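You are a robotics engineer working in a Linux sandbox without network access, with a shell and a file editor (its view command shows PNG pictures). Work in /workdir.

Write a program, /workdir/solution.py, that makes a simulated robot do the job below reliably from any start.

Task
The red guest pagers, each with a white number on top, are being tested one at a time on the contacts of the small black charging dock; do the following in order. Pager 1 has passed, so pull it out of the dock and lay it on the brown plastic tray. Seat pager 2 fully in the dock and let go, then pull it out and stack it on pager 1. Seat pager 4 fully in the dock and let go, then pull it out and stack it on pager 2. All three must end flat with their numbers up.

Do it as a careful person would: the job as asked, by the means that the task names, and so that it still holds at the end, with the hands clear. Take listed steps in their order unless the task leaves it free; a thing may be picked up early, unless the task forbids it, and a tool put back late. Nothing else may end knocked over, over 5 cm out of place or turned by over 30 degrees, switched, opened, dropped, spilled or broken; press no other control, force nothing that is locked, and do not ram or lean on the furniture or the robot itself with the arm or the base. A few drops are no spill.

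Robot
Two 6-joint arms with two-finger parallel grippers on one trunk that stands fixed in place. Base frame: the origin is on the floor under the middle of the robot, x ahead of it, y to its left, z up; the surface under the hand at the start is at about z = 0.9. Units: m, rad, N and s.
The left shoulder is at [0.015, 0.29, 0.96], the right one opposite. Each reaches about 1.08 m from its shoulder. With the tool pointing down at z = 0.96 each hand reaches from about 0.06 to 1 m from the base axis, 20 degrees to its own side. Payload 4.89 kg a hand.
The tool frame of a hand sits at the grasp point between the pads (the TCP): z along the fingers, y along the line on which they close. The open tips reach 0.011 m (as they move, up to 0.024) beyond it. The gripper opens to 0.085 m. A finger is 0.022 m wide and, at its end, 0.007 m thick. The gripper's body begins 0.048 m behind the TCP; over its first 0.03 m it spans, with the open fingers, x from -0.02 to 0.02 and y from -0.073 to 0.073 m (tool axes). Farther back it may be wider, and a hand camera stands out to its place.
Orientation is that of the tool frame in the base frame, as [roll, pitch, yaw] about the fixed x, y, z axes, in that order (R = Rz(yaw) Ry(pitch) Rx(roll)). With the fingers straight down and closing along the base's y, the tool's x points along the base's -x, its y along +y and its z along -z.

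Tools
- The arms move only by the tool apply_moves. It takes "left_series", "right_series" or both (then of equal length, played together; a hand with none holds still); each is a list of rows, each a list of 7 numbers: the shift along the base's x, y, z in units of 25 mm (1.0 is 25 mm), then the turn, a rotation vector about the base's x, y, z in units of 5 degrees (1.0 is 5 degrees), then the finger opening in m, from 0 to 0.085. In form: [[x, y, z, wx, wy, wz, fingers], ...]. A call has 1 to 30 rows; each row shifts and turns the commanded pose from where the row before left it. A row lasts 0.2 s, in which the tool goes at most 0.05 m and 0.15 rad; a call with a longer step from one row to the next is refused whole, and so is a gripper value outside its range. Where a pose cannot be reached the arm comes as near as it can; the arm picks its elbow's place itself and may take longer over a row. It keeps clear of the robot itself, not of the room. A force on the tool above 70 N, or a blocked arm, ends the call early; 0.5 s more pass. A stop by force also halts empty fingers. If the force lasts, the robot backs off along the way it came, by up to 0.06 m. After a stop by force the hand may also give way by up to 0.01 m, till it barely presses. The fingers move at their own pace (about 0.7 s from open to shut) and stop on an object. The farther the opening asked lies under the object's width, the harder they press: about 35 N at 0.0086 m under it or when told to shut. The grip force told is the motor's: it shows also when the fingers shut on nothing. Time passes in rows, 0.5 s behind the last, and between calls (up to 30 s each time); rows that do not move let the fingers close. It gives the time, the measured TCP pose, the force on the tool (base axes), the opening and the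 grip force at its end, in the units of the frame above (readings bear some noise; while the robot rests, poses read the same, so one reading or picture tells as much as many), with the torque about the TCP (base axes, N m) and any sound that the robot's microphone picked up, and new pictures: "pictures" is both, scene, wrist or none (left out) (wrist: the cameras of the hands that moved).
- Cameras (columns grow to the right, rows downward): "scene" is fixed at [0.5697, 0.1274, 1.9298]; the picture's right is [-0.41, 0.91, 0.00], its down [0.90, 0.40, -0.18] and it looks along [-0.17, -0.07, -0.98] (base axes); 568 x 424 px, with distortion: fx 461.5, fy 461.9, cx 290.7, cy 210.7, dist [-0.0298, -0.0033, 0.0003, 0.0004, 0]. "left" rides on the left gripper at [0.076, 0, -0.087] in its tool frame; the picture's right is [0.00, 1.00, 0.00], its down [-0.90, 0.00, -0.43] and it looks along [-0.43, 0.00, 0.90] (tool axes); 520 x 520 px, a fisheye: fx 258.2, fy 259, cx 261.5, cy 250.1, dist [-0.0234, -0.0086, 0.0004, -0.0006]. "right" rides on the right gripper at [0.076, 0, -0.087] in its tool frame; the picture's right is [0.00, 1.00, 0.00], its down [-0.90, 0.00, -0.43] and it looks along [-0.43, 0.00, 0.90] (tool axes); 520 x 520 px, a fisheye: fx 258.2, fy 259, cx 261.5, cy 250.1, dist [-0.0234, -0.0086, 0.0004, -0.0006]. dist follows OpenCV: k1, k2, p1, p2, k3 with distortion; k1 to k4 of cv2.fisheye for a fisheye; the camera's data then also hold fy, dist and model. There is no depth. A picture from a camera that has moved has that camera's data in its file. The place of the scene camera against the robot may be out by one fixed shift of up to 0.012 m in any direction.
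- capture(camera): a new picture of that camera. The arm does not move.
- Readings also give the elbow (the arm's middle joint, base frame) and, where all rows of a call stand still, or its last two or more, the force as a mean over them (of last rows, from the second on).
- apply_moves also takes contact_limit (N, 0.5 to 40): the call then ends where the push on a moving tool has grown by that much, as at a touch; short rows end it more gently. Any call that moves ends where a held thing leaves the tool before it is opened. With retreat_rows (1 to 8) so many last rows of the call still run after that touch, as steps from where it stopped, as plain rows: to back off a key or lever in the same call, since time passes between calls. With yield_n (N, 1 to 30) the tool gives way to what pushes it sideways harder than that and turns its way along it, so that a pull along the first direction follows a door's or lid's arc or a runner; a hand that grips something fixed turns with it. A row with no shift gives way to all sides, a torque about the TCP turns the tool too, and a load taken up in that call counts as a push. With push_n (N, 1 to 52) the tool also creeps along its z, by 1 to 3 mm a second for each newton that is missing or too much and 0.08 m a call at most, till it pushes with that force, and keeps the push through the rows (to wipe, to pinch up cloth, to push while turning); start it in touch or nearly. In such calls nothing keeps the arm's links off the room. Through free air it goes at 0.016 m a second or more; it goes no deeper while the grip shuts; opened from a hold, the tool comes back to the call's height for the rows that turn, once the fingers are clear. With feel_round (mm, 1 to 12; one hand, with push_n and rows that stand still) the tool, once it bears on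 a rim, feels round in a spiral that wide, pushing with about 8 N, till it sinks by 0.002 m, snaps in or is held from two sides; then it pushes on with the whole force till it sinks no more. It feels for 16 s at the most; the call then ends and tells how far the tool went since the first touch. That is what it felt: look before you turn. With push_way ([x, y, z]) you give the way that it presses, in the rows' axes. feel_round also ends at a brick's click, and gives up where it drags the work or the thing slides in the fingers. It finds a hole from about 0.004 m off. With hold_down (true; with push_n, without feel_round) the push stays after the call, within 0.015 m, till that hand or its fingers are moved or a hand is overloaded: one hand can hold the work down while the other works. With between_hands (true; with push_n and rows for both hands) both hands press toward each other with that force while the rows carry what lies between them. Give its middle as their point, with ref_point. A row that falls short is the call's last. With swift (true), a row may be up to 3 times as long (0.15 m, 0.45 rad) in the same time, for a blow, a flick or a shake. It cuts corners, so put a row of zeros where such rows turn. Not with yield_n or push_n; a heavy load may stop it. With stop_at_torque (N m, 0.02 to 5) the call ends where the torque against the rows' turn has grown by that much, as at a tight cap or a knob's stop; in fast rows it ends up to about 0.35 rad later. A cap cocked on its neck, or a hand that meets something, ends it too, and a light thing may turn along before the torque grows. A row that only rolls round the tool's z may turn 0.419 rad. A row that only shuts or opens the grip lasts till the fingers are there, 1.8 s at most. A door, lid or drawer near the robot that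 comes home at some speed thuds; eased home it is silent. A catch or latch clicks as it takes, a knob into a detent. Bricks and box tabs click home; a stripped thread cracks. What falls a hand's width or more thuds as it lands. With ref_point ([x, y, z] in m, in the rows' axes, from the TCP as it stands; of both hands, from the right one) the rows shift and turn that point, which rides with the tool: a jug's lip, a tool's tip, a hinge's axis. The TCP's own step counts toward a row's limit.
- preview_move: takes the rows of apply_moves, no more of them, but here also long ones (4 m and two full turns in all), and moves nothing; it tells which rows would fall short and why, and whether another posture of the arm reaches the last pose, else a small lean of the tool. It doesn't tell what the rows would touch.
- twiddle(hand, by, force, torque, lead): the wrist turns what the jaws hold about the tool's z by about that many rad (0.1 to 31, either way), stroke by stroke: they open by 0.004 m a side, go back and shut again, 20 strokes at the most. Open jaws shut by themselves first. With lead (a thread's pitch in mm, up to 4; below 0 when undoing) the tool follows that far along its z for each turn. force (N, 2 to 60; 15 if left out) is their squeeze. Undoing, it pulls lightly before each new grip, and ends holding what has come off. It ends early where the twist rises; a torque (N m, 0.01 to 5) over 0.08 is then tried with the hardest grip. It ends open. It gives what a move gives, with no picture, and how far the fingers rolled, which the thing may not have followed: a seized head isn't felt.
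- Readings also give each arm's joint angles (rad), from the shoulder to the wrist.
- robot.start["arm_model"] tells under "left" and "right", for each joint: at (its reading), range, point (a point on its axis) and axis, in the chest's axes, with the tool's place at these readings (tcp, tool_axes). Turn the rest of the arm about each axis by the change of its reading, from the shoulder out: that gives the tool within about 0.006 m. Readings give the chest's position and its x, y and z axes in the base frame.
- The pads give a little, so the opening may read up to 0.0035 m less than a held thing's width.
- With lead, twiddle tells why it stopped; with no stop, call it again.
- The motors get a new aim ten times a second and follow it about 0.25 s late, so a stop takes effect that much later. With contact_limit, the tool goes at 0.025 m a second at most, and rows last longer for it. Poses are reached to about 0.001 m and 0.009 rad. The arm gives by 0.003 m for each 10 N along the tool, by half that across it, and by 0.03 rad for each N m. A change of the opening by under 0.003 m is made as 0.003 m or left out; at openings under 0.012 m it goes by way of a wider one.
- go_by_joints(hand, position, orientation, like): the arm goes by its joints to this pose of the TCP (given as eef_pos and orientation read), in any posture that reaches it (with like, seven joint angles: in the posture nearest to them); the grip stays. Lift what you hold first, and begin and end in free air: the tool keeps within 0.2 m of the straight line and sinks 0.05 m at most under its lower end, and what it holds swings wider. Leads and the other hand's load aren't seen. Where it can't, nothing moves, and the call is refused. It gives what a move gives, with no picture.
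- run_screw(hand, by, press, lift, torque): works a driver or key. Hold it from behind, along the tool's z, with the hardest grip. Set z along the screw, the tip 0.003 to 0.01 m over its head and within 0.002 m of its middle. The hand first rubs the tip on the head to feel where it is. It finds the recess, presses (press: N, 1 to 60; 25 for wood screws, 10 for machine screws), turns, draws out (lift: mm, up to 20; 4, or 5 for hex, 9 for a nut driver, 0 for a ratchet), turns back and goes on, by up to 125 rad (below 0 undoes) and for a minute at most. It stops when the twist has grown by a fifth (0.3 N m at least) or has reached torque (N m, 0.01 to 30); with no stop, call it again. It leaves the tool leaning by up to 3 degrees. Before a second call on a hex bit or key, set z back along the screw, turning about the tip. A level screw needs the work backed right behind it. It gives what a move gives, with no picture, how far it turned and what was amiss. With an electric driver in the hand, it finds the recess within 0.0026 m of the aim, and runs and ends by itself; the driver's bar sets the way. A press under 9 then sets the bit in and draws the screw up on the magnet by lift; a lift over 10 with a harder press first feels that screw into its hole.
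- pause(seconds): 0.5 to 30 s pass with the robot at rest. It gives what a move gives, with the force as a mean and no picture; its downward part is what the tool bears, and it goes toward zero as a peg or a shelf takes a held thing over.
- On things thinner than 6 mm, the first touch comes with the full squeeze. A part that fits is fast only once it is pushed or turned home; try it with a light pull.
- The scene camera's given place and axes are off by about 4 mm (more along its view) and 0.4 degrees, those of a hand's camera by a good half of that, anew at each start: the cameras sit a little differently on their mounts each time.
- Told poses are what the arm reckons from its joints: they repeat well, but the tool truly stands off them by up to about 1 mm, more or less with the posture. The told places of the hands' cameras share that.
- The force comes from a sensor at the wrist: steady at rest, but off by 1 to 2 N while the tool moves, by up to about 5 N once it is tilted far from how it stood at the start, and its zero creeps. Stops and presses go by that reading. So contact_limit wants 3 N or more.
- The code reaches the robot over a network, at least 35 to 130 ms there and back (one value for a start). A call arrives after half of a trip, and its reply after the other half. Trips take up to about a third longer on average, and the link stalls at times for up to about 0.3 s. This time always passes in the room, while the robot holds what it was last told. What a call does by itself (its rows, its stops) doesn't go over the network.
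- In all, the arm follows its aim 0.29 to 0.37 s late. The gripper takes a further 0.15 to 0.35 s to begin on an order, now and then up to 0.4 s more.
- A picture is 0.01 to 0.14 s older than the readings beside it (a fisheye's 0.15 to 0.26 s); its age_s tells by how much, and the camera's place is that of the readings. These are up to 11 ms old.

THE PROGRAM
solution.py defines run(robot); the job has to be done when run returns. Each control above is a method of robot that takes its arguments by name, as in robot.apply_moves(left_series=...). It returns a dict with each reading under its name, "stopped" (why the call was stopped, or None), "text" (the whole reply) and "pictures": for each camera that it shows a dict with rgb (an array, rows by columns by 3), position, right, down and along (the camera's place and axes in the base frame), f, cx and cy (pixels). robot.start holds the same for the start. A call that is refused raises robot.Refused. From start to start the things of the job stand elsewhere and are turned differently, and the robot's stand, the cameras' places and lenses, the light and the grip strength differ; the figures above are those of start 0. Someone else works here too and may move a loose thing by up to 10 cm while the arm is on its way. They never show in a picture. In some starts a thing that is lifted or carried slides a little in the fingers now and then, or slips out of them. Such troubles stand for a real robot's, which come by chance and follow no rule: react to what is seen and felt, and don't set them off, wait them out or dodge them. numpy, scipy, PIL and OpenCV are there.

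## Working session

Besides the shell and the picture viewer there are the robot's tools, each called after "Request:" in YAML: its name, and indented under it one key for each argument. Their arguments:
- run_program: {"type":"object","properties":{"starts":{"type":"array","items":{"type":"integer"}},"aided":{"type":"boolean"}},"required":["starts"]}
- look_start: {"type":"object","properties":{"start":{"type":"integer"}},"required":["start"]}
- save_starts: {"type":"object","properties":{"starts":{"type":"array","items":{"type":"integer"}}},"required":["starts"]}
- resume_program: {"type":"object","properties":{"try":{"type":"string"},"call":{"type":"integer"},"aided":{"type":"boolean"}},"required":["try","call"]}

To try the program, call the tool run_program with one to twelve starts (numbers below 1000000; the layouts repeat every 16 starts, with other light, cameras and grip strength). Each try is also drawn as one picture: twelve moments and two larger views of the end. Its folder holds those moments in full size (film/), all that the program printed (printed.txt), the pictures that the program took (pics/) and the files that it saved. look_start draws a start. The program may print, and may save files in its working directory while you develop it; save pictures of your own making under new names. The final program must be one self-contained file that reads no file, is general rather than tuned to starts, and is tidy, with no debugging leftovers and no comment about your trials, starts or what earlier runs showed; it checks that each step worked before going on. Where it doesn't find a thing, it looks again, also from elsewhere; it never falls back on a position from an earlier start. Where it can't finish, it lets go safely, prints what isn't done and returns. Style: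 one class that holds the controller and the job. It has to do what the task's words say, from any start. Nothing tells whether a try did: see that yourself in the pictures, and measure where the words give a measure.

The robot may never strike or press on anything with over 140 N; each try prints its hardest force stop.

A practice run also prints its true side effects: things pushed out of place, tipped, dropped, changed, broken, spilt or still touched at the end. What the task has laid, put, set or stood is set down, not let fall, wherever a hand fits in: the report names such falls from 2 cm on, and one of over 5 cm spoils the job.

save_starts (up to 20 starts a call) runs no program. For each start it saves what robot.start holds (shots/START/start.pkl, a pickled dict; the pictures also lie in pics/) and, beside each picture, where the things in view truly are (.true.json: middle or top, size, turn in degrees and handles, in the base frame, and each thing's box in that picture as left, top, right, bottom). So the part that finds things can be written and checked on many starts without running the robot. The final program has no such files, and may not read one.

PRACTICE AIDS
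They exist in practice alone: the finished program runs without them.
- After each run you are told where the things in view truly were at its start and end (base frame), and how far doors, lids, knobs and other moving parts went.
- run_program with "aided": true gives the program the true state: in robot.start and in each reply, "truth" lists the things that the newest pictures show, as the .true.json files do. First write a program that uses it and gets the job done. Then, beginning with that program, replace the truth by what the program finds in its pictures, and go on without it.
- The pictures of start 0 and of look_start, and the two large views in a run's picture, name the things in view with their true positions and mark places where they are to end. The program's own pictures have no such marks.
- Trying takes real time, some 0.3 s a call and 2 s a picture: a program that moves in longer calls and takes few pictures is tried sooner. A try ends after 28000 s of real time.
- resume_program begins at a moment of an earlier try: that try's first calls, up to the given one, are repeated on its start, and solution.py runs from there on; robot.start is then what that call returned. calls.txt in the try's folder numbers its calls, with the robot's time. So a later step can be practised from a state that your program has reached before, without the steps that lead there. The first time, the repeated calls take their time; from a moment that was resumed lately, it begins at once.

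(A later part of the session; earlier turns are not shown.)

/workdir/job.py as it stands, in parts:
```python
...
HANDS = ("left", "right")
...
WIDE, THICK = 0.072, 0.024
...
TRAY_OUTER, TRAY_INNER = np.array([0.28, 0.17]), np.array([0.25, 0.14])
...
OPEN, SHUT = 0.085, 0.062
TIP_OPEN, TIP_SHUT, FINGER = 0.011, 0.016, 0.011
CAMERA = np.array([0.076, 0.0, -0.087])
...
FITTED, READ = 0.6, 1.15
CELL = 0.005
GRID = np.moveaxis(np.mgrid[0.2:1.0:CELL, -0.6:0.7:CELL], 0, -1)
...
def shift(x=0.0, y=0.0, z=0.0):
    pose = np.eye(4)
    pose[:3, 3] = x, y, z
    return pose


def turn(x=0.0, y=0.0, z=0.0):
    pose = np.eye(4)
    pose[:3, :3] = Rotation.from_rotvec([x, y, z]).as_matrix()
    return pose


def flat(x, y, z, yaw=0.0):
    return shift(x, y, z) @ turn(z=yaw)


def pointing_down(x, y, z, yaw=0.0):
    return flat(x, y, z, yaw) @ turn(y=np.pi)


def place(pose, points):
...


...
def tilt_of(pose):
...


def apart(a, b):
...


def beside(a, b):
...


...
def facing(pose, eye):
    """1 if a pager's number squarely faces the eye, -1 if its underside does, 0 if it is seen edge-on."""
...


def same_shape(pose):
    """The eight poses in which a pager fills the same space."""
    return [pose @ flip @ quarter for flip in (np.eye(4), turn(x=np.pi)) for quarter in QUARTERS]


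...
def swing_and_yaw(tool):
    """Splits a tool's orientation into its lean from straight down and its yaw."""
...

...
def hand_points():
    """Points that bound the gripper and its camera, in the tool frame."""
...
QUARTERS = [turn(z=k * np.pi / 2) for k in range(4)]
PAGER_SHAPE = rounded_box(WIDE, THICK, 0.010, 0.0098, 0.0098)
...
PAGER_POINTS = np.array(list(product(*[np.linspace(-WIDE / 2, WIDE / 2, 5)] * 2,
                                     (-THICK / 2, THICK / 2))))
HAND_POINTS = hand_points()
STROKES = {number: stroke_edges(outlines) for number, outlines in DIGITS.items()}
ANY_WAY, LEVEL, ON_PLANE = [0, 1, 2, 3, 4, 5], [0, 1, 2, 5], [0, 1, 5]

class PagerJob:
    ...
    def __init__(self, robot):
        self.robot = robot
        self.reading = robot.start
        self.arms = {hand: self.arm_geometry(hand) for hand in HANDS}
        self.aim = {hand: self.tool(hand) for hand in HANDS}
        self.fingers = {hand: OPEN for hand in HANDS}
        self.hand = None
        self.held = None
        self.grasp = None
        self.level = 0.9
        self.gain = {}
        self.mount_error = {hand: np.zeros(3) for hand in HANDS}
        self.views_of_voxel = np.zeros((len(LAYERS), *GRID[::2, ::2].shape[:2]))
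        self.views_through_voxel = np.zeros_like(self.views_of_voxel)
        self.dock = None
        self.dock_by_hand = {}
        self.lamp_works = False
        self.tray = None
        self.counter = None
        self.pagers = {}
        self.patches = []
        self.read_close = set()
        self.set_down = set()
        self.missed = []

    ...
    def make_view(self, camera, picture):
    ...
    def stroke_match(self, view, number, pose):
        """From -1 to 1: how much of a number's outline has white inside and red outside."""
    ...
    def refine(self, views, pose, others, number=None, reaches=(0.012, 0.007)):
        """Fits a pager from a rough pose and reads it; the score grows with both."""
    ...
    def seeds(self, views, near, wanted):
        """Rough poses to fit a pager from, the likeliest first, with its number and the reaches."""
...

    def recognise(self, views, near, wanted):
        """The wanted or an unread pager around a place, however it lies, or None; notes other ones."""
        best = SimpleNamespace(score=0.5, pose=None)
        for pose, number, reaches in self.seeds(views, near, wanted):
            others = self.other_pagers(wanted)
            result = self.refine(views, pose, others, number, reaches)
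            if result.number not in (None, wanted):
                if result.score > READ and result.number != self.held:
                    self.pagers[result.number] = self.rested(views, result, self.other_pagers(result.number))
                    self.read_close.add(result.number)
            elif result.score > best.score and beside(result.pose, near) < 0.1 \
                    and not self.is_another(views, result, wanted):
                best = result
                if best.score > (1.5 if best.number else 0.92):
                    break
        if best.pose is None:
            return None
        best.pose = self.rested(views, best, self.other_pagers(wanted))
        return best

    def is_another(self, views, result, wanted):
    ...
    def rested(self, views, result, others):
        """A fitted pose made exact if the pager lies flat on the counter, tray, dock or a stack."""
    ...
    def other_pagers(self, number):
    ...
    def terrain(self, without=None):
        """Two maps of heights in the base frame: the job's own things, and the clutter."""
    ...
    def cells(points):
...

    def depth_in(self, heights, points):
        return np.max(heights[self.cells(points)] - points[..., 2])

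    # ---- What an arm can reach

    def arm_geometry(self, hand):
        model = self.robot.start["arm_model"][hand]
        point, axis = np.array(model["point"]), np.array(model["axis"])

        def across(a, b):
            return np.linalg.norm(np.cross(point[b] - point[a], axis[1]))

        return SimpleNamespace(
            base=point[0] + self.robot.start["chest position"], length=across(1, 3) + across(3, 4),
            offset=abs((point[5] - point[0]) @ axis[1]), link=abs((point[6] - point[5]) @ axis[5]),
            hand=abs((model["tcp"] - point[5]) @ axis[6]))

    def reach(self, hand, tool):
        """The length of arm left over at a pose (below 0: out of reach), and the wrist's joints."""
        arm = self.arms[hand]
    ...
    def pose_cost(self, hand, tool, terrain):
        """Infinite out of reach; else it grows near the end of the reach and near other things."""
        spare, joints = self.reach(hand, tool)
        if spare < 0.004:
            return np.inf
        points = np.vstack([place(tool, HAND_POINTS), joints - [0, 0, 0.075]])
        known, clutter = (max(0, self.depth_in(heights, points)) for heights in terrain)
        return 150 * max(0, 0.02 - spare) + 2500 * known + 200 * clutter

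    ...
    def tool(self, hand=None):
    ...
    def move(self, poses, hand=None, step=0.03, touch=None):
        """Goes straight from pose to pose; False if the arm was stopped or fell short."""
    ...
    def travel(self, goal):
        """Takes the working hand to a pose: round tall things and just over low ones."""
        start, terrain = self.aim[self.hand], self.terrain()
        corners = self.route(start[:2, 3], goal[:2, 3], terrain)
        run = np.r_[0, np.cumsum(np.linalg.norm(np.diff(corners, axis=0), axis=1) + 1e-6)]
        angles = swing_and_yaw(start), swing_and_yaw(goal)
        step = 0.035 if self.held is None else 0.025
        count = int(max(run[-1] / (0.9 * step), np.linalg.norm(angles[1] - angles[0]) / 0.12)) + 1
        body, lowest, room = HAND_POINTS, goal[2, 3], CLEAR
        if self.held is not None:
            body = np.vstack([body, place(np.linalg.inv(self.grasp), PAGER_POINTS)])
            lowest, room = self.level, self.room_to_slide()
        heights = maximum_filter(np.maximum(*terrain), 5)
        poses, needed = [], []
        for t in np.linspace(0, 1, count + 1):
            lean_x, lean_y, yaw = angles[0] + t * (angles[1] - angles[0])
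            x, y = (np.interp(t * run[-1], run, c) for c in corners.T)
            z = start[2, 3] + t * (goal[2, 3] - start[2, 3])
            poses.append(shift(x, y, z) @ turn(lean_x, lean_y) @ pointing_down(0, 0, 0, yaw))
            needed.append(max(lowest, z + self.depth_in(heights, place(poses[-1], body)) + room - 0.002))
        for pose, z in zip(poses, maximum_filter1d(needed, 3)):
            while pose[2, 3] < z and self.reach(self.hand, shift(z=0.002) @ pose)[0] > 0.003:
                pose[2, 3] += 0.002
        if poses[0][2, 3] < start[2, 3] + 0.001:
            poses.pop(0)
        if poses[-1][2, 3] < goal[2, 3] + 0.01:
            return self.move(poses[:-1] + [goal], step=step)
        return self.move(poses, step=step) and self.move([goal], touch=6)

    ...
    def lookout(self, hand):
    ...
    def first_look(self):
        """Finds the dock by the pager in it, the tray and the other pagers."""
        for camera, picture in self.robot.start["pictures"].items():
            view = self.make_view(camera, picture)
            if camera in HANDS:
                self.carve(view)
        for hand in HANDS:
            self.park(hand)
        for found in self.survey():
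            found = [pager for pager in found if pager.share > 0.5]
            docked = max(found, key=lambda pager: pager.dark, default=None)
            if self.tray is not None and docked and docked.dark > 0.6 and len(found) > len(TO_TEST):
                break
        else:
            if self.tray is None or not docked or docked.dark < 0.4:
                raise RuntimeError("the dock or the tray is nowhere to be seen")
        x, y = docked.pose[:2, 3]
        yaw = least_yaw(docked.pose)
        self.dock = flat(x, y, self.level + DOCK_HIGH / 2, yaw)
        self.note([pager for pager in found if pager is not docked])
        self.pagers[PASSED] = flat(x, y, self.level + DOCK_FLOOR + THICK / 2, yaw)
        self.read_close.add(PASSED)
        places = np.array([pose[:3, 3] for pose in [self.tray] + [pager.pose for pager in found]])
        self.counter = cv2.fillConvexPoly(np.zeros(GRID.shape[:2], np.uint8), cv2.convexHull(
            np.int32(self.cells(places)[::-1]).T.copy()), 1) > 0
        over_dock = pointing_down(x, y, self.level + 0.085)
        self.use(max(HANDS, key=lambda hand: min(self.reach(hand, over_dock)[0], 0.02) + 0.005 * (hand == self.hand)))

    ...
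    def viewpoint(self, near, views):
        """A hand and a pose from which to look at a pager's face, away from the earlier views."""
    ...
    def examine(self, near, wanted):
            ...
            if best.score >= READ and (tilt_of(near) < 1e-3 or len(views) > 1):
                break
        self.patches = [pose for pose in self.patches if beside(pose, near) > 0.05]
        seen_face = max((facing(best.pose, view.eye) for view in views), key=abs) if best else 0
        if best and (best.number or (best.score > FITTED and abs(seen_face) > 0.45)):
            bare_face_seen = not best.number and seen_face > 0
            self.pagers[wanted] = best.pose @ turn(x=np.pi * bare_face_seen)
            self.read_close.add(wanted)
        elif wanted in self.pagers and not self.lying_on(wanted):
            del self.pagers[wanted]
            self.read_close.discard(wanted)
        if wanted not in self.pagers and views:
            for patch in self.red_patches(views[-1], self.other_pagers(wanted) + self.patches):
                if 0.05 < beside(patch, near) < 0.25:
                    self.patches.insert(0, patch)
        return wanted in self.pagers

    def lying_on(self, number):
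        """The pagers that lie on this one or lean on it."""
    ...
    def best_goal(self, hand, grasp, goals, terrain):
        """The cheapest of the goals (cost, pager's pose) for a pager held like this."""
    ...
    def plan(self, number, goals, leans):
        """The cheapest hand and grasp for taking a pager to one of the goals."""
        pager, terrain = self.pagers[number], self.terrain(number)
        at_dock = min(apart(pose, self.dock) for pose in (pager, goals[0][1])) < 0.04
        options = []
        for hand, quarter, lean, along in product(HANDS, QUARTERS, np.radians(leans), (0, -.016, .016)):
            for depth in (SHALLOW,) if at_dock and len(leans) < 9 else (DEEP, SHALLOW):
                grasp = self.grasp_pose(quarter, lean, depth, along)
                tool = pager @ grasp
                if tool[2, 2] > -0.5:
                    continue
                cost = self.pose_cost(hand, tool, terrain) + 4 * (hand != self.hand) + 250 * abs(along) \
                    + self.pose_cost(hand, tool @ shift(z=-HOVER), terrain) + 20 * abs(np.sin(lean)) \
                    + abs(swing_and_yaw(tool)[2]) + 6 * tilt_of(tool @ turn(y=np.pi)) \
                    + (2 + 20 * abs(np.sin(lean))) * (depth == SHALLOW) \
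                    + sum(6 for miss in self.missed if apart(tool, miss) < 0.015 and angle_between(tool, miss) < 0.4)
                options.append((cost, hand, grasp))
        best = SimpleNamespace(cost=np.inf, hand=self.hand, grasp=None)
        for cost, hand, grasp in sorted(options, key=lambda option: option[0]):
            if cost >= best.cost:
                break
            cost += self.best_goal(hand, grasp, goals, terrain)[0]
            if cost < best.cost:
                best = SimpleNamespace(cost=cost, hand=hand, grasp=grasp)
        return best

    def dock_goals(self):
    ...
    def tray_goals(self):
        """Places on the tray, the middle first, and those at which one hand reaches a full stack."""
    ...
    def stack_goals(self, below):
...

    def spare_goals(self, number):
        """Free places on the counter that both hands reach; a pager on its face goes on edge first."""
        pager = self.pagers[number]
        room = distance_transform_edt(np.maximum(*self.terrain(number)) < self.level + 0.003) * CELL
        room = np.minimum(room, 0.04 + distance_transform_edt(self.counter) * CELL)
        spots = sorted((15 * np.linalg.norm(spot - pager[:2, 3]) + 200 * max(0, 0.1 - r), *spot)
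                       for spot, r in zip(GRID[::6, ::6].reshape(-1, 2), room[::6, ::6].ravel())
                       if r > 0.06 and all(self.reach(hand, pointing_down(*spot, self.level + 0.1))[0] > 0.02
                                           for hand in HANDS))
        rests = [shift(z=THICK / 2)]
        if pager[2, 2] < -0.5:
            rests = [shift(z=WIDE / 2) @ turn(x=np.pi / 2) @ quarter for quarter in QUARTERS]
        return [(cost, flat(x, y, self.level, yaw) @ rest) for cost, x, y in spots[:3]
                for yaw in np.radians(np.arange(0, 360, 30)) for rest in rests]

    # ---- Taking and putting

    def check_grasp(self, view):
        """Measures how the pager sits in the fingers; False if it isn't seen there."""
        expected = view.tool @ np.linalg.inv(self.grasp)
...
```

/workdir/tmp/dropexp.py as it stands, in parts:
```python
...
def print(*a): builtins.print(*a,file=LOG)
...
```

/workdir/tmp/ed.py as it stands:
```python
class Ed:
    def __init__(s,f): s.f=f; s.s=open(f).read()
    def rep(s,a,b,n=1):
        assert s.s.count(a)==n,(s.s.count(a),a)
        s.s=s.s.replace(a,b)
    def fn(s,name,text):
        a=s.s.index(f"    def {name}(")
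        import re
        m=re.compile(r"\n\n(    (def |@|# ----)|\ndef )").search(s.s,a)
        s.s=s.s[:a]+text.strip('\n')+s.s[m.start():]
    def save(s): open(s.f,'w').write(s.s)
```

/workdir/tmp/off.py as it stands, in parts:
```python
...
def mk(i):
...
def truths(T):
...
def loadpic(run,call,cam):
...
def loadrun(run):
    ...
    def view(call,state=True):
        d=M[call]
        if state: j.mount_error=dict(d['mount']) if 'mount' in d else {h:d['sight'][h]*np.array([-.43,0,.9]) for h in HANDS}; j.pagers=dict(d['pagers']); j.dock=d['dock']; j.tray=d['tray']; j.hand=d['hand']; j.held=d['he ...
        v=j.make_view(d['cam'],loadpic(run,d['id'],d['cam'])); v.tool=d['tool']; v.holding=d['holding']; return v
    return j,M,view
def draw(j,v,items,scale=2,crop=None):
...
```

```bash
cd /workdir && cat > tmp/e1.py <<'E'
import sys; sys.path.insert(0,'tmp')
from ed import Ed
e=Ed('job.py')
e.rep('''def same_shape(pose):''','''def in_line(eye, a, b):
    """Whether the numbers of two pagers would show at the same place."""
    first, second = (place(pose, [0, 0, THICK / 2]) - eye for pose in (a, b))
    return np.linalg.norm(np.cross(first, second)) < 0.03 * np.linalg.norm(first)


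def same_shape(pose):''')
e.fn('recognise','''    def recognise(self, views, near, wanted):
        """The wanted or an unread pager around a place, however it lies, or None; notes other ones."""
        best = SimpleNamespace(score=0.5, pose=None)
        for pose, number, reaches in self.seeds(views, near, wanted):
            result = self.refine(views, pose, self.other_pagers(wanted), number, reaches)
            if result.score <= min(best.score, READ) or self.is_known(views, result, wanted):
                continue
            if result.number not in (None, wanted):
                if result.score > READ and result.number != self.held:
                    self.pagers[result.number] = self.rested(views, result, self.other_pagers(result.number))
                    self.read_close.add(result.number)
            elif result.score > best.score and beside(result.pose, near) < 0.1:
                best = result
                if best.score > (1.6 if best.number else 0.92):
                    break
        if best.pose is None:
            return None
        best.pose = self.rested(views, best, self.other_pagers(wanted))
        return best
''')
e.fn('is_another','''    def is_known(self, views, result, wanted):
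        """Whether a fit only shows another pager, one that is known and still lies as it did."""
        for number, pose in self.pagers.items():
            if number in (wanted, self.held) or (number == result.number and number not in self.read_close):
                continue
            if apart(pose, result.pose) < 0.018 and result.score < 1.4:
                return True
            if number == result.number or all(in_line(view.eye, pose, result.pose) for view in views):
                rest = [other for other in self.other_pagers(wanted) if other is not pose]
                known = self.refine(views, pose, rest, number, (0.004,))
                if known.number == number and known.score > result.score - 0.25:
                    return True
        return False
''')
e.rep("elif wanted in self.pagers and not self.lying_on(wanted):","elif wanted in self.pagers and not (wanted in self.set_down and self.lying_on(wanted)):")
# work area
e.rep('''        self.counter = None
''','''        self.counter = None
        self.outside = np.zeros(GRID.shape[:2])
''')
e.rep('''        places = np.array([pose[:3, 3] for pose in [self.tray] + [pager.pose for pager in found]])
        self.counter = cv2.fillConvexPoly(np.zeros(GRID.shape[:2], np.uint8), cv2.convexHull(
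            np.int32(self.cells(places)[::-1]).T.copy()), 1) > 0
''','''        self.mark_out([pager.pose for pager in found])
''')
e.rep('''    def depth_in(self, heights, points):
        return np.max(heights[self.cells(points)] - points[..., 2])
''','''    def depth_in(self, heights, points):
        return np.max(heights[self.cells(points)] - points[..., 2])

    def mark_out(self, pagers):
        """Marks the counter between the job's things, and the work area outside which anything may stand."""
        def hull(points):
            corners = cv2.convexHull(np.int32(self.cells(np.vstack(points))[::-1]).T.copy())
            return cv2.fillConvexPoly(np.zeros(GRID.shape[:2], np.uint8), corners, 1) > 0

        self.counter = hull([pose[:3, 3] for pose in [self.tray, *pagers]])
        square = np.array(list(product((-1, 1), (-1, 1), (0,))))
        area = hull([place(self.tray, square * [*TRAY_OUTER / 2, 0]), square * 0.4 * [0, 1, 0]]
                    + [pose[:3, 3] + 0.1 * square for pose in pagers])
        self.outside = distance_transform_edt(~area & (GRID[..., 0] > self.tray[0, 3] - 0.1)) * CELL

    def trespass(self, points):
        """How far the low ones of these points lie outside the work area."""
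        return np.max(self.outside[self.cells(points)] * (points[..., 2] < self.level + 0.28))
''')
e.rep('''        points = np.vstack([place(tool, HAND_POINTS), joints - [0, 0, 0.075]])
        known, clutter = (max(0, self.depth_in(heights, points)) for heights in terrain)
        return 150 * max(0, 0.02 - spare) + 2500 * known + 200 * clutter''','''        points = np.vstack([place(tool, HAND_POINTS), *(joint + JOINT_POINTS for joint in joints)])
        known, clutter = (max(0, self.depth_in(heights, points)) for heights in terrain)
        return 150 * max(0, 0.02 - spare) + 2500 * known + 200 * clutter + 500 * self.trespass(points)''')
e.rep('''HAND_POINTS = hand_points()
''','''HAND_POINTS = hand_points()
JOINT_POINTS = np.array([[0, 0, -0.075], *product((-0.04, 0.04), (-0.04, 0.04), (-0.05,))])
''')
e.rep('''        if poses[-1][2, 3] < goal[2, 3] + 0.01:
            return self.move(poses[:-1] + [goal], step=step)
        return self.move(poses, step=step) and self.move([goal], touch=6)''','''        strays = max(self.trespass(place(pose, HAND_POINTS)) for pose in poses) > 0.02
        touch = 10 if strays else None
        if poses[-1][2, 3] < goal[2, 3] + 0.01:
            return self.move(poses[:-1] + [goal], step=step, touch=touch)
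        return self.move(poses, step=step, touch=touch) and self.move([goal], touch=6)''')
# moving a pager without turning it
e.fn('spare_goals','''    def spare_goals(self, number):
        """Free places on the counter that both hands reach; a pager gets a quarter turn toward number up."""
        pager = self.pagers[number]
        room = distance_transform_edt(np.maximum(*self.terrain(number)) < self.level + 0.003) * CELL
        room = np.minimum(room, 0.04 + distance_transform_edt(self.counter) * CELL)
        spots = sorted((15 * np.linalg.norm(spot - pager[:2, 3]) + 200 * max(0, 0.1 - r), *spot)
                       for spot, r in zip(GRID[::6, ::6].reshape(-1, 2), room[::6, ::6].ravel())
                       if r > 0.06 and all(self.reach(hand, pointing_down(*spot, self.level + 0.1))[0] > 0.02
                                           for hand in HANDS))[:3]
        stages = [[shift(z=THICK / 2)], [shift(z=WIDE / 2) @ turn(x=np.pi / 2) @ q for q in QUARTERS],
                  [shift(z=THICK / 2) @ turn(x=np.pi)]]
        stage = int(pager[2, 2] < 0.5) + int(pager[2, 2] < -0.5)
        rests = [(0, rest) for rest in stages[max(0, stage - 1)]]
        if stage and all(np.linalg.norm(spot[1:] - pager[:2, 3]) > 0.07 for spot in spots):
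            rests += [(24, rest) for rest in stages[stage]]
        goals = [(cost + extra, flat(x, y, self.level, yaw) @ rest) for cost, x, y in spots
                 for yaw in np.radians(np.arange(0, 360, 30)) for extra, rest in rests]
        return [(cost + 4 * max(0, goal[0, 2]), goal) for cost, goal in goals]
''')
e.rep('''            detour = self.plan(number, spare, [a for a in range(-180, 180, 10) if not 60 < abs(a) < 120]) \\
                if spare else None
''','''            detour = self.plan(number, spare, range(-180, 180, 10)) if spare else None
''')
e.rep('''                if tool[2, 2] > -0.5:
                    continue''','''                if tool[2, 2] > -0.5 or place(np.linalg.inv(grasp), PAGER_POINTS)[:, 2].min() < PALM:
                    continue''')
e.rep("TIP_OPEN, TIP_SHUT, FINGER = 0.011, 0.016, 0.011","TIP_OPEN, TIP_SHUT, FINGER, PALM = 0.011, 0.016, 0.011, -0.044")
e.save()
E
python tmp/e1.py; grep -n "lean\b" job.py | head -20; cat > tmp/t1.py <<'E'
from off import *
def f(p): return np.round(p[:3,3],4).tolist(), round(np.degrees(tilt_of(p)),1)
def show(tag,r): print(tag, r and (f(r.pose),r.number,round(r.score,2)))
j,M,view=loadrun('011_start7')
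for cs,near in (((183,),flat(.4604,.1699,.964,np.radians(122))),((185,),flat(.423,.229,.93,.6)),((191,193),flat(.434,.135,.94))):
    vs=[view(c) for c in cs]; j.read_close={1,2}; show(cs,j.recognise(vs,near,4))
j,M,view=loadrun('013_start24')
for cs in ((235,),(237,),(235,237)):
    vs=[view(c) for c in cs]; j.read_close={1,2}; show(cs,j.recognise(vs,flat(.4568,.3808,.964,1.7),4)); print(f(j.pagers[2]))
j,M,view=loadrun('013_start31')
for cs in ((266,),(268,),(270,),(272,),(274,),(270,272,274),(280,),(282,),(284,),(280,282,284)):
    vs=[view(c,c==cs[0] and cs[0]==266) for c in cs]; j.read_close={1,2}; t=time.time(); show(cs,j.recognise(vs,flat(.4738,.3866,.9403,1.64)@turn(x=np.pi/2),4)); print(f(j.pagers[2]),round(time.time()-t,1))
E
python tmp/t1.py
```

```text
125:    """Splits a tool's orientation into its lean from straight down and its yaw."""
983:        """The pagers that lie on this one or lean on it."""
1008:    def grasp_pose(quarter, lean, depth, along):
1010:        face = np.sign(np.cos(lean))
1011:        tip = TIP_SHUT * abs(np.cos(lean)) + FINGER * abs(np.sin(lean))
1012:        return quarter @ shift(along, 0, face * (THICK / 2 - depth + tip)) @ turn(y=np.pi + lean)
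1033:        for hand, quarter, lean, along in product(HANDS, QUARTERS, np.radians(leans), (0, -.016, .016)):
1035:                grasp = self.grasp_pose(quarter, lean, depth, along)
1040:                    + self.pose_cost(hand, tool @ shift(z=-HOVER), terrain) + 20 * abs(np.sin(lean)) \
1042:                    + (2 + 20 * abs(np.sin(lean))) * (depth == SHALLOW) \
(183,) None
(185,) None
(191, 193) (([0.4372, 0.1297, 0.9387], np.float64(89.3)), None, np.float64(0.72))
(235,) (([0.4776, 0.3836, 0.9513], np.float64(28.2)), None, np.float64(0.55))
([0.4216, 0.3759, 0.94], np.float64(0.0))
(237,) (([0.4992, 0.3866, 0.9386], np.float64(90.5)), None, np.float64(0.77))
([0.4216, 0.3759, 0.94], np.float64(0.0))
(235, 237) (([0.4971, 0.3867, 0.9403], np.float64(89.8)), None, np.float64(0.89))
([0.4216, 0.3759, 0.94], np.float64(0.0))
(266,) (([0.475, 0.3863, 0.9373], np.float64(90.7)), None, np.float64(0.9))
([0.3848, 0.3861, 0.94], np.float64(0.0)) 0.3
(268,) (([0.4712, 0.3817, 0.9395], np.float64(89.5)), None, np.float64(0.58))
([0.3848, 0.3861, 0.94], np.float64(0.0)) 0.3
(270,) (([0.476, 0.3867, 0.9375], np.float64(91.8)), None, np.float64(0.92))
([0.3848, 0.3861, 0.94], np.float64(0.0)) 0.0
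(272,) (([0.4708, 0.3848, 0.9418], np.float64(88.7)), None, np.float64(0.92))
([0.3848, 0.3861, 0.94], np.float64(0.0)) 0.4
(274,) (([0.4771, 0.3845, 0.9386], np.float64(90.7)), None, np.float64(0.95))
([0.3848, 0.3861, 0.94], np.float64(0.0)) 0.0
(270, 272, 274) (([0.4733, 0.3865, 0.9407], np.float64(88.6)), None, np.float64(0.57))
([0.3848, 0.3861, 0.94], np.float64(0.0)) 1.3
(280,) (([0.4711, 0.3851, 0.9416], np.float64(88.8)), None, np.float64(0.96))
([0.3848, 0.3861, 0.94], np.float64(0.0)) 0.0
(282,) (([0.4771, 0.3845, 0.9388], np.float64(90.5)), None, np.float64(0.94))
([0.3848, 0.3861, 0.94], np.float64(0.0)) 0.0
(284,) (([0.4724, 0.3782, 0.938], np.float64(95.3)), None, np.float64(0.64))
([0.3848, 0.3861, 0.94], np.float64(0.0)) 0.4
(280, 282, 284) None
([0.3848, 0.3861, 0.94], np.float64(0.0)) 1.3
```

```bash
cd /workdir && cat > tmp/t2.py <<'E'
from off import *
def f(p): return np.round(p[:3,3],4).tolist(), round(np.degrees(tilt_of(p)),1)
j,M,view=loadrun('013_start31')
vs=[view(c) for c in (280,282,284)]; j.read_close={1,2}
print({k:f(p) for k,p in j.pagers.items()})
for near in (flat(.4738,.3866,.9403,1.64)@turn(x=np.pi/2), j.pagers[4]):
  for pose,number,reaches in j.seeds(vs,near,4):
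    r=j.refine(vs,pose,j.other_pagers(4),number,reaches); print(number,f(r.pose),r.number,round(r.score,2),j.is_known(vs,r,4))
    if r.score>1.5: break
  print([ (round(facing(near,v.eye),2), round(max(j.stroke_match(v,4,t) for t in same_shape(near)),2)) for v in vs])
cv2.imwrite('tmp/m.png',np.hstack([draw(j,v,[(PAGER_SHAPE,near,(0,255,0))],1) for v in vs]))
E
python tmp/t2.py
```

```text
{5: ([0.6207, 0.1732, 0.912], np.float64(0.0)), 2: ([0.3845, 0.3846, 0.9241], np.float64(18.6)), 1: ([0.3859, 0.386, 0.916], np.float64(0.0)), 4: ([0.4735, 0.3865, 0.9408], np.float64(89.6))}
None ([0.4748, 0.386, 0.9407], np.float64(90.1)) None 0.45 False
None ([0.4626, 0.3559, 0.923], np.float64(22.7)) None 0.0 False
4 ([0.3873, 0.3853, 0.9399], np.float64(1.0)) 2 1.2 True
4 ([0.3873, 0.3853, 0.9398], np.float64(0.9)) 2 1.2 True
4 ([0.4055, 0.3878, 0.9607], np.float64(12.6)) None 0.0 False
4 ([0.4052, 0.3878, 0.9607], np.float64(13.1)) None 0.0 False
4 ([0.3998, 0.3669, 0.9086], np.float64(14.2)) None 0.0 True
4 ([0.4013, 0.365, 0.9063], np.float64(9.7)) None 0.0 True
4 ([0.3993, 0.3645, 0.9064], np.float64(17.1)) None 0.0 True
4 ([0.3982, 0.367, 0.9085], np.float64(24.0)) None 0.0 True
4 ([0.3896, 0.3978, 0.9189], np.float64(18.0)) None 0.0 True
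4 ([0.3902, 0.3963, 0.923], np.float64(11.7)) None 0.0 True
4 ([0.3907, 0.3986, 0.914], np.float64(24.6)) None 0.0 True
4 ([0.3894, 0.397, 0.9227], np.float64(13.0)) None 0.0 True
None ([0.4443, 0.3676, 0.9527], np.float64(81.5)) None 0.0 False
None ([0.4441, 0.3657, 0.9527], np.float64(78.2)) None 0.22 False
None ([0.4748, 0.3861, 0.9407], np.float64(90.2)) None 0.45 False
None ([0.4748, 0.386, 0.9407], np.float64(90.1)) None 0.45 False
None ([0.4482, 0.3838, 0.9585], np.float64(116.5)) None 0.2 False
None ([0.4443, 0.3701, 0.9518], np.float64(89.1)) None 0.0 False
[(np.float64(-0.39), 0.0), (np.float64(-0.4), 0.0), (np.float64(0.4), np.float32(0.1))]
None ([0.4748, 0.386, 0.9407], np.float64(90.2)) None 0.45 False
None ([0.4626, 0.3559, 0.923], np.float64(22.7)) None 0.0 False
4 ([0.3873, 0.3853, 0.9399], np.float64(0.9)) 2 1.19 True
4 ([0.3873, 0.3853, 0.9399], np.float64(0.9)) 2 1.2 True
4 ([0.4051, 0.388, 0.9606], np.float64(12.5)) None 0.0 False
4 ([0.4062, 0.3878, 0.9611], np.float64(13.1)) None 0.0 False
4 ([0.3996, 0.3674, 0.9087], np.float64(15.1)) None 0.0 True
4 ([0.3997, 0.3668, 0.9093], np.float64(14.3)) None 0.0 True
4 ([0.3993, 0.3645, 0.9065], np.float64(17.0)) None 0.0 True
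4 ([0.3982, 0.3671, 0.9085], np.float64(23.6)) None 0.0 True
4 ([0.3895, 0.3968, 0.9227], np.float64(13.2)) None 0.0 True
4 ([0.3916, 0.3978, 0.9139], np.float64(25.0)) None 0.0 True
4 ([0.3903, 0.3957, 0.9226], np.float64(13.3)) None 0.0 True
4 ([0.391, 0.3985, 0.9141], np.float64(24.2)) None 0.0 True
None ([0.4443, 0.3676, 0.9527], np.float64(81.5)) None 0.0 False
None ([0.4441, 0.3657, 0.9527], np.float64(78.2)) None 0.22 False
None ([0.4748, 0.3861, 0.9407], np.float64(90.2)) None 0.45 False
None ([0.4748, 0.386, 0.9407], np.float64(90.1)) None 0.45 False
None ([0.4482, 0.3838, 0.9585], np.float64(116.5)) None 0.2 False
None ([0.4443, 0.3701, 0.9518], np.float64(89.1)) None 0.0 False
[(np.float64(-0.39), 0.0), (np.float64(-0.39), 0.0), (np.float64(0.41), np.float32(0.1))]
```

View /workdir/tmp/m.png

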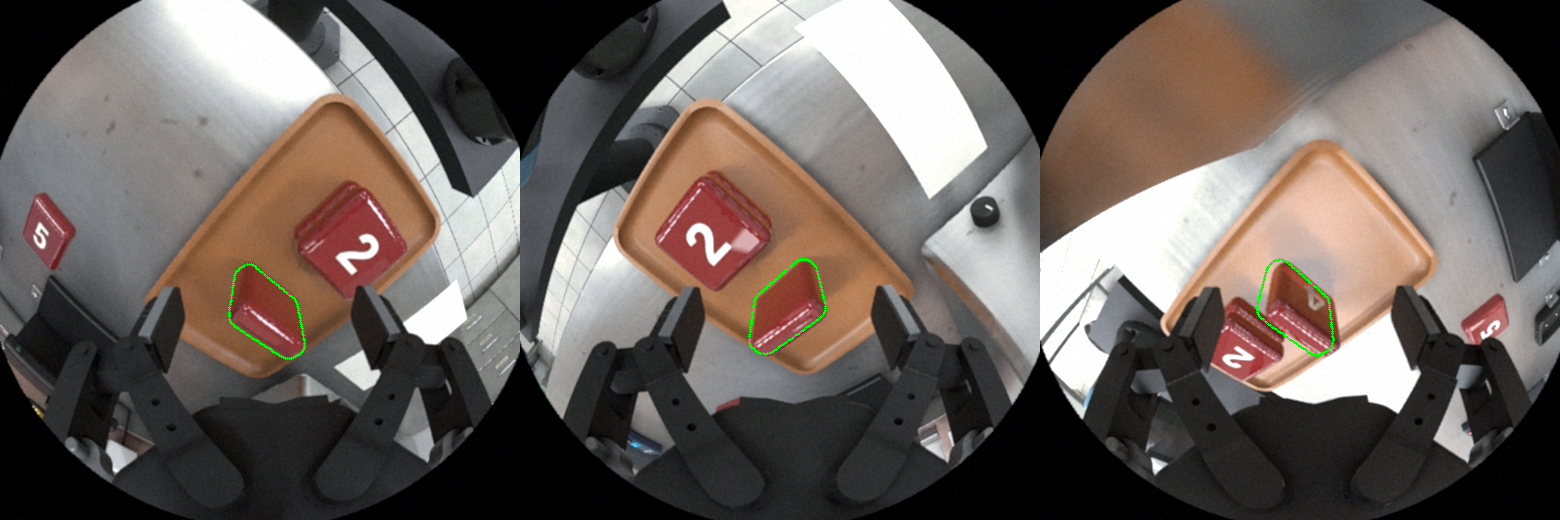

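```bash
cd /workdir && python - <<'E'
import sys; sys.path.insert(0,'tmp')
from ed import Ed
e=Ed('tmp/off.py')
e.rep("        v=j.make_view(d['cam'],loadpic(run,d['id'],d['cam']));","        if d['tool'] is not None: j.reading=dict(j.reading); j.reading[d['cam']+'_eef_pos']=d['tool'][:3,3]; j.reading[d['cam']+'_orientation']=Rotation.from_matrix(d['tool'][:3,:3]).as_euler('xyz')\n        v=j.make_view(d['cam'],loadpic(run,d['id'],d['cam']));")
e.save()
E
python tmp/t1.py | sed 's/np.float64//g'
cat > tmp/t3.py <<'E'
from off import *
def f(p): return np.round(p[:3,3],3).tolist()
for i in range(16):
    j,views,T=mk(i); j.dock,j.tray,P=truths(T); j.pagers=dict(P); j.hand='right'; j.mark_out(list(P.values())); j.read_close=set(P)
    out=[]
    leans=(0,-5,5,-10,10)
    def go(n,goals):
        p=j.plan(n,goals,leans); j.hand=p.hand; j.held=n; c,g=j.best_goal(p.hand,p.grasp,goals,j.terrain()); j.held=None
        j.pagers[n]=g; tool=g@p.grasp; pts=np.vstack([place(tool,HAND_POINTS),*(q+JOINT_POINTS for q in j.reach(p.hand,tool)[1])])
        out.append('%s%.0f/%.0f'%(p.hand[0],p.cost,1000*j.trespass(pts)))
    go(1,j.tray_goals()); go(2,j.dock_goals()); go(2,j.stack_goals(1)); go(4,j.dock_goals()); go(4,j.stack_goals(2))
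    look=[j.trespass(place(j.lookout(h),HAND_POINTS)) for h in HANDS]
    print(i,f(j.dock)[:2],f(j.pagers[1]),out,look)
print(j.arms)
E
python tmp/t3.py
```

```text
(183,) None
(185,) None
(191, 193) (([0.4363, 0.1299, 0.9391], (89.4)), None, (0.7))
(235,) None
([0.4216, 0.3759, 0.94], (0.0))
(237,) (([0.4988, 0.3862, 0.9386], (90.5)), None, (0.96))
([0.4216, 0.3759, 0.94], (0.0))
(235, 237) (([0.4968, 0.3863, 0.9403], (89.8)), None, (0.98))
([0.4216, 0.3759, 0.94], (0.0))
(266,) (([0.4752, 0.3864, 0.9373], (90.7)), None, (0.9))
([0.3848, 0.3861, 0.94], (0.0)) 0.3
(268,) (([0.4732, 0.3868, 0.9395], (89.5)), None, (0.6))
([0.3848, 0.3861, 0.94], (0.0)) 0.3
(270,) (([0.4762, 0.3867, 0.9375], (91.8)), None, (0.92))
([0.3848, 0.3861, 0.94], (0.0)) 0.0
(272,) (([0.473, 0.3861, 0.9418], (88.7)), None, (0.92))
([0.3848, 0.3861, 0.94], (0.0)) 0.4
(274,) (([0.475, 0.3851, 0.9386], (90.7)), None, (0.95))
([0.3848, 0.3861, 0.94], (0.0)) 0.0
(270, 272, 274) (([0.4735, 0.3865, 0.9408], (89.6)), None, (0.89))
([0.3848, 0.3861, 0.94], (0.0)) 1.5
(280,) (([0.4732, 0.3863, 0.9416], (88.8)), None, (0.97))
([0.3848, 0.3861, 0.94], (0.0)) 0.0
(282,) (([0.4751, 0.3851, 0.9388], (90.5)), None, (0.94))
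([0.3848, 0.3861, 0.94], (0.0)) 0.0
(284,) (([0.4735, 0.3859, 0.9402], (90.1)), 4, (1.52))
([0.3848, 0.3861, 0.94], (0.0)) 0.4
(280, 282, 284) (([0.4737, 0.3863, 0.9408], (89.6)), 4, (1.6))
([0.3848, 0.3861, 0.94], (0.0)) 0.1
0 [0.768, -0.04] [0.4, 0.233, 0.916] ['l8/0', 'l3/0', 'l2/0', 'l2/0', 'l2/0'] [np.float64(0.0), np.float64(0.0)]
1 [0.768, -0.04] [0.419, 0.248, 0.916] ['r3/0', 'r2/0', 'r3/0', 'l7/0', 'r7/0'] [np.float64(0.0), np.float64(0.0)]
2 [0.818, -0.09] [0.541, 0.24, 0.916] ['r2/0', 'r3/0', 'r2/0', 'l17/0', 'r6/0'] [np.float64(0.0), np.float64(0.0)]
3 [0.718, 0.01] [0.454, 0.374, 0.916] ['l7/0', 'l2/0', 'l2/0', 'l3/0', 'l2/0'] [np.float64(0.0), np.float64(0.0)]
4 [0.768, -0.04] [0.432, 0.178, 0.916] ['l9/0', 'l3/0', 'l2/0', 'l3/0', 'l2/0'] [np.float64(0.0), np.float64(0.0)]
5 [0.768, -0.04] [0.457, 0.306, 0.916] ['l8/0', 'l2/0', 'l2/0', 'l3/0', 'l2/0'] [np.float64(0.0), np.float64(0.0)]
6 [0.818, 0.01] [0.443, 0.292, 0.916] ['r3/0', 'r3/0', 'r3/0', 'l6/0', 'r7/0'] [np.float64(0.0), np.float64(0.0)]
7 [0.768, -0.04] [0.443, 0.183, 0.916] ['l8/0', 'l2/0', 'l3/0', 'l2/0', 'l3/0'] [np.float64(0.0), np.float64(0.0)]
8 [0.768, 0.01] [0.467, 0.388, 0.916] ['l7/0', 'l3/0', 'l2/0', 'l3/0', 'l2/0'] [np.float64(0.0), np.float64(0.0)]
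9 [0.818, -0.04] [0.477, 0.323, 0.916] ['r12/0', 'r8/0', 'r8/0', 'l11/0', 'l7/0'] [np.float64(0.0), np.float64(0.0)]
10 [0.768, -0.09] [0.442, 0.259, 0.916] ['r2/0', 'r2/0', 'r2/0', 'l8/0', 'r6/0'] [np.float64(0.0), np.float64(0.0)]
11 [0.818, -0.04] [0.427, 0.265, 0.916] ['l12/0', 'l7/0', 'l7/0', 'l7/0', 'l7/0'] [np.float64(0.0), np.float64(0.0)]
12 [0.818, -0.04] [0.47, 0.185, 0.916] ['l12/0', 'l7/0', 'l8/0', 'l7/0', 'l8/0'] [np.float64(0.0), np.float64(0.0)]
13 [0.818, -0.04] [0.487, 0.265, 0.916] ['l12/0', 'l7/0', 'l7/0', 'l7/0', 'l7/0'] [np.float64(0.0), np.float64(0.0)]
14 [0.768, -0.04] [0.45, 0.167, 0.916] ['l8/0', 'l3/0', 'l2/0', 'l2/0', 'l2/0'] [np.float64(0.0), np.float64(0.0)]
15 [0.768, 0.01] [0.426, 0.383, 0.916] ['l7/0', 'l2/0', 'l2/0', 'l3/0', 'l2/0'] [np.float64(0.0), np.float64(0.0)]
{'left': namespace(base=array([0.06  , 0.42  , 0.9601]), length=np.float64(0.8170201760966114), offset=np.float64(0.13402558), link=np.float64(0.10005968000000005), hand=np.float64(0.24198582000000002)), 'right': namespace(base=array([ 0.06  , -0.42  ,  0.9601]), length=np.float64(0.8169809841272337), offset=np.float64(0.13394632999999997), link=np.float64(0.10003038000000003), hand=np.float64(0.24207185999999997))}
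```

```bash
cd /workdir && python - <<'E'
import sys; sys.path.insert(0,'tmp')
from ed import Ed
e=Ed('job.py')
e.rep('''        area = hull([place(self.tray, square * [*TRAY_OUTER / 2, 0]), square * 0.4 * [0, 1, 0]]
                    + [pose[:3, 3] + 0.1 * square for pose in pagers])
''','''        area = hull([place(self.tray, square * [*TRAY_OUTER / 2, 0]), square * [0, 0.4, 0],
                     self.dock[:3, 3] + square * [0.12, 0.25, 0]]
                    + [pose[:3, 3] + 0.1 * square for pose in pagers])
''')
e.save()
E
python tmp/t3.py | cut -c1-100; cat > tmp/t4.py <<'E'
from off import *
for run,call,pose in (('013_start24',237,flat(.497,.387,.94,np.radians(100))@turn(x=np.pi/2)),('013_start31',284,flat(.474,.386,.94,np.radians(94))@turn(x=np.pi/2))):
    j,M,view=loadrun(run); v=view(call); i=int(run.split('start')[1])%16
    _,_,T=mk(i); _,_,P=truths(T); j.mark_out(list(P.values())); j.pagers[4]=pose; j.pagers[2]=j.pagers[1]@shift(z=THICK); j.read_close={1,2,4}
    print(pose[:3,2]); t=time.time(); sp=j.spare_goals(4); p=j.plan(4,sp,range(-180,180,10)); print(time.time()-t,p.cost,p.hand); tool=pose@p.grasp; print(tool.round(3)); j.held=4; print(j.best_goal(p.hand,p.grasp,sp,j.terrain()))
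    j.held=None; vs=[]
    for k in range(5):
        h,t=j.viewpoint(pose,vs); vs.append(SimpleNamespace(eye=place(t,CAMERA))); print(h,t[:3,3].round(3),np.degrees(swing_and_yaw(t)[2]).round(),round(facing(pose,vs[-1].eye),2),j.trespass(place(t,HAND_POINTS)))
E
python tmp/t4.py
```

```text
0 [0.768, -0.04] [0.408, 0.272, 0.916] ['r2/0', 'r3/0', 'r2/0', 'l6/0', 'r6/0'] [np.float64(0.0), np
1 [0.768, -0.04] [0.419, 0.248, 0.916] ['r3/0', 'r2/0', 'r3/0', 'l7/0', 'r7/0'] [np.float64(0.0), np
2 [0.818, -0.09] [0.541, 0.24, 0.916] ['r2/0', 'r3/0', 'r2/0', 'l17/0', 'r6/0'] [np.float64(0.0), np
3 [0.718, 0.01] [0.414, 0.375, 0.916] ['r5/0', 'r2/0', 'r4/0', 'r3/0', 'l6/0'] [np.float64(0.0), np.
4 [0.768, -0.04] [0.442, 0.237, 0.916] ['r2/0', 'r3/0', 'r2/0', 'r3/0', 'r2/0'] [np.float64(0.0), np
5 [0.768, -0.04] [0.495, 0.295, 0.916] ['r2/0', 'r2/0', 'r2/0', 'r3/0', 'r2/0'] [np.float64(0.0), np
6 [0.818, 0.01] [0.443, 0.292, 0.916] ['r3/0', 'r3/0', 'r3/0', 'l6/0', 'r7/0'] [np.float64(0.0), np.
7 [0.768, -0.04] [0.422, 0.217, 0.916] ['r3/0', 'r2/0', 'r3/0', 'r2/0', 'r3/0'] [np.float64(0.0), np
8 [0.768, 0.01] [0.43, 0.367, 0.916] ['r7/0', 'r3/0', 'r4/0', 'r3/0', 'l6/0'] [np.float64(0.0), np.f
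9 [0.818, -0.04] [0.477, 0.323, 0.916] ['r6/0', 'r2/0', 'r2/0', 'l11/0', 'r7/0'] [np.float64(0.0), n
10 [0.768, -0.09] [0.442, 0.259, 0.916] ['r2/0', 'r2/0', 'r2/0', 'l8/0', 'r6/0'] [np.float64(0.0), n
11 [0.818, -0.04] [0.467, 0.266, 0.916] ['r2/0', 'r3/0', 'r2/0', 'r2/0', 'r2/0'] [np.float64(0.0), n
12 [0.818, -0.04] [0.479, 0.203, 0.916] ['r2/0', 'r2/0', 'r2/0', 'r3/0', 'r2/0'] [np.float64(0.0), n
13 [0.818, -0.04] [0.487, 0.305, 0.916] ['r2/0', 'r2/0', 'r2/0', 'r3/0', 'r2/0'] [np.float64(0.0), n
14 [0.768, -0.04] [0.433, 0.203, 0.916] ['r2/0', 'r3/0', 'r2/0', 'l6/0', 'r6/0'] [np.float64(0.0), n
15 [0.768, 0.01] [0.386, 0.379, 0.916] ['r5/0', 'r2/0', 'r3/0', 'l7/0', 'l2/0'] [np.float64(0.0), np
{'left': namespace(base=array([0.06  , 0.42  , 0.9601]), length=np.float64(0.8170201760966114), offs
[9.84807753e-01 1.73648178e-01 2.22044605e-16]
1.4119744300842285 53.069598778676095 left
[[-0.97  -0.174  0.171  0.487]
 [-0.171  0.985  0.03   0.385]
 [-0.174 -0.    -0.985  0.94 ]
 [ 0.     0.     0.     1.   ]]
(np.float64(32.1517132420359), array([[ 1.00000000e+00,  0.00000000e+00,  0.00000000e+00,
         5.90000000e-01],
       [ 0.00000000e+00,  2.22044605e-16, -1.00000000e+00,
         3.00000000e-02],
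       [ 0.00000000e+00,  1.00000000e+00,  2.22044605e-16,
         9.36000000e-01],
       [ 0.00000000e+00,  0.00000000e+00,  0.00000000e+00,
         1.00000000e+00]]))
left [0.433 0.376 1.03 ] 10.0 -0.59 0.0
left [0.46  0.334 1.03 ] 55.0 -0.4 0.0
left [0.55 0.35 1.03] 145.0 0.4 0.0
left [0.458 0.38  1.03 ] 10.0 -0.51 0.0
left [0.497 0.387 1.03 ] -125.0 0.22 0.0
[9.97564050e-01 6.97564737e-02 2.22044605e-16]
1.5151796340942383 52.924765033034966 left
[[-0.982 -0.07   0.173  0.463]
 [-0.069  0.998  0.012  0.385]
 [-0.174 -0.    -0.985  0.94 ]
 [ 0.     0.     0.     1.   ]]
(np.float64(32.11159925151443), array([[ 1.00000000e+00,  0.00000000e+00,  0.00000000e+00,
         5.60000000e-01],
       [ 0.00000000e+00,  2.22044605e-16, -1.00000000e+00,
         3.00000000e-02],
       [ 0.00000000e+00,  1.00000000e+00,  2.22044605e-16,
         9.36000000e-01],
       [ 0.00000000e+00,  0.00000000e+00,  0.00000000e+00,
         1.00000000e+00]]))
left [0.409 0.381 1.03 ] 4.0 -0.59 0.0
left [0.431 0.337 1.03 ] 49.0 -0.4 0.0
left [0.523 0.343 1.03 ] 139.0 0.4 0.0
left [0.434 0.383 1.03 ] 4.0 -0.51 0.0
left [0.474 0.386 1.03 ] -131.0 0.22 0.0
```

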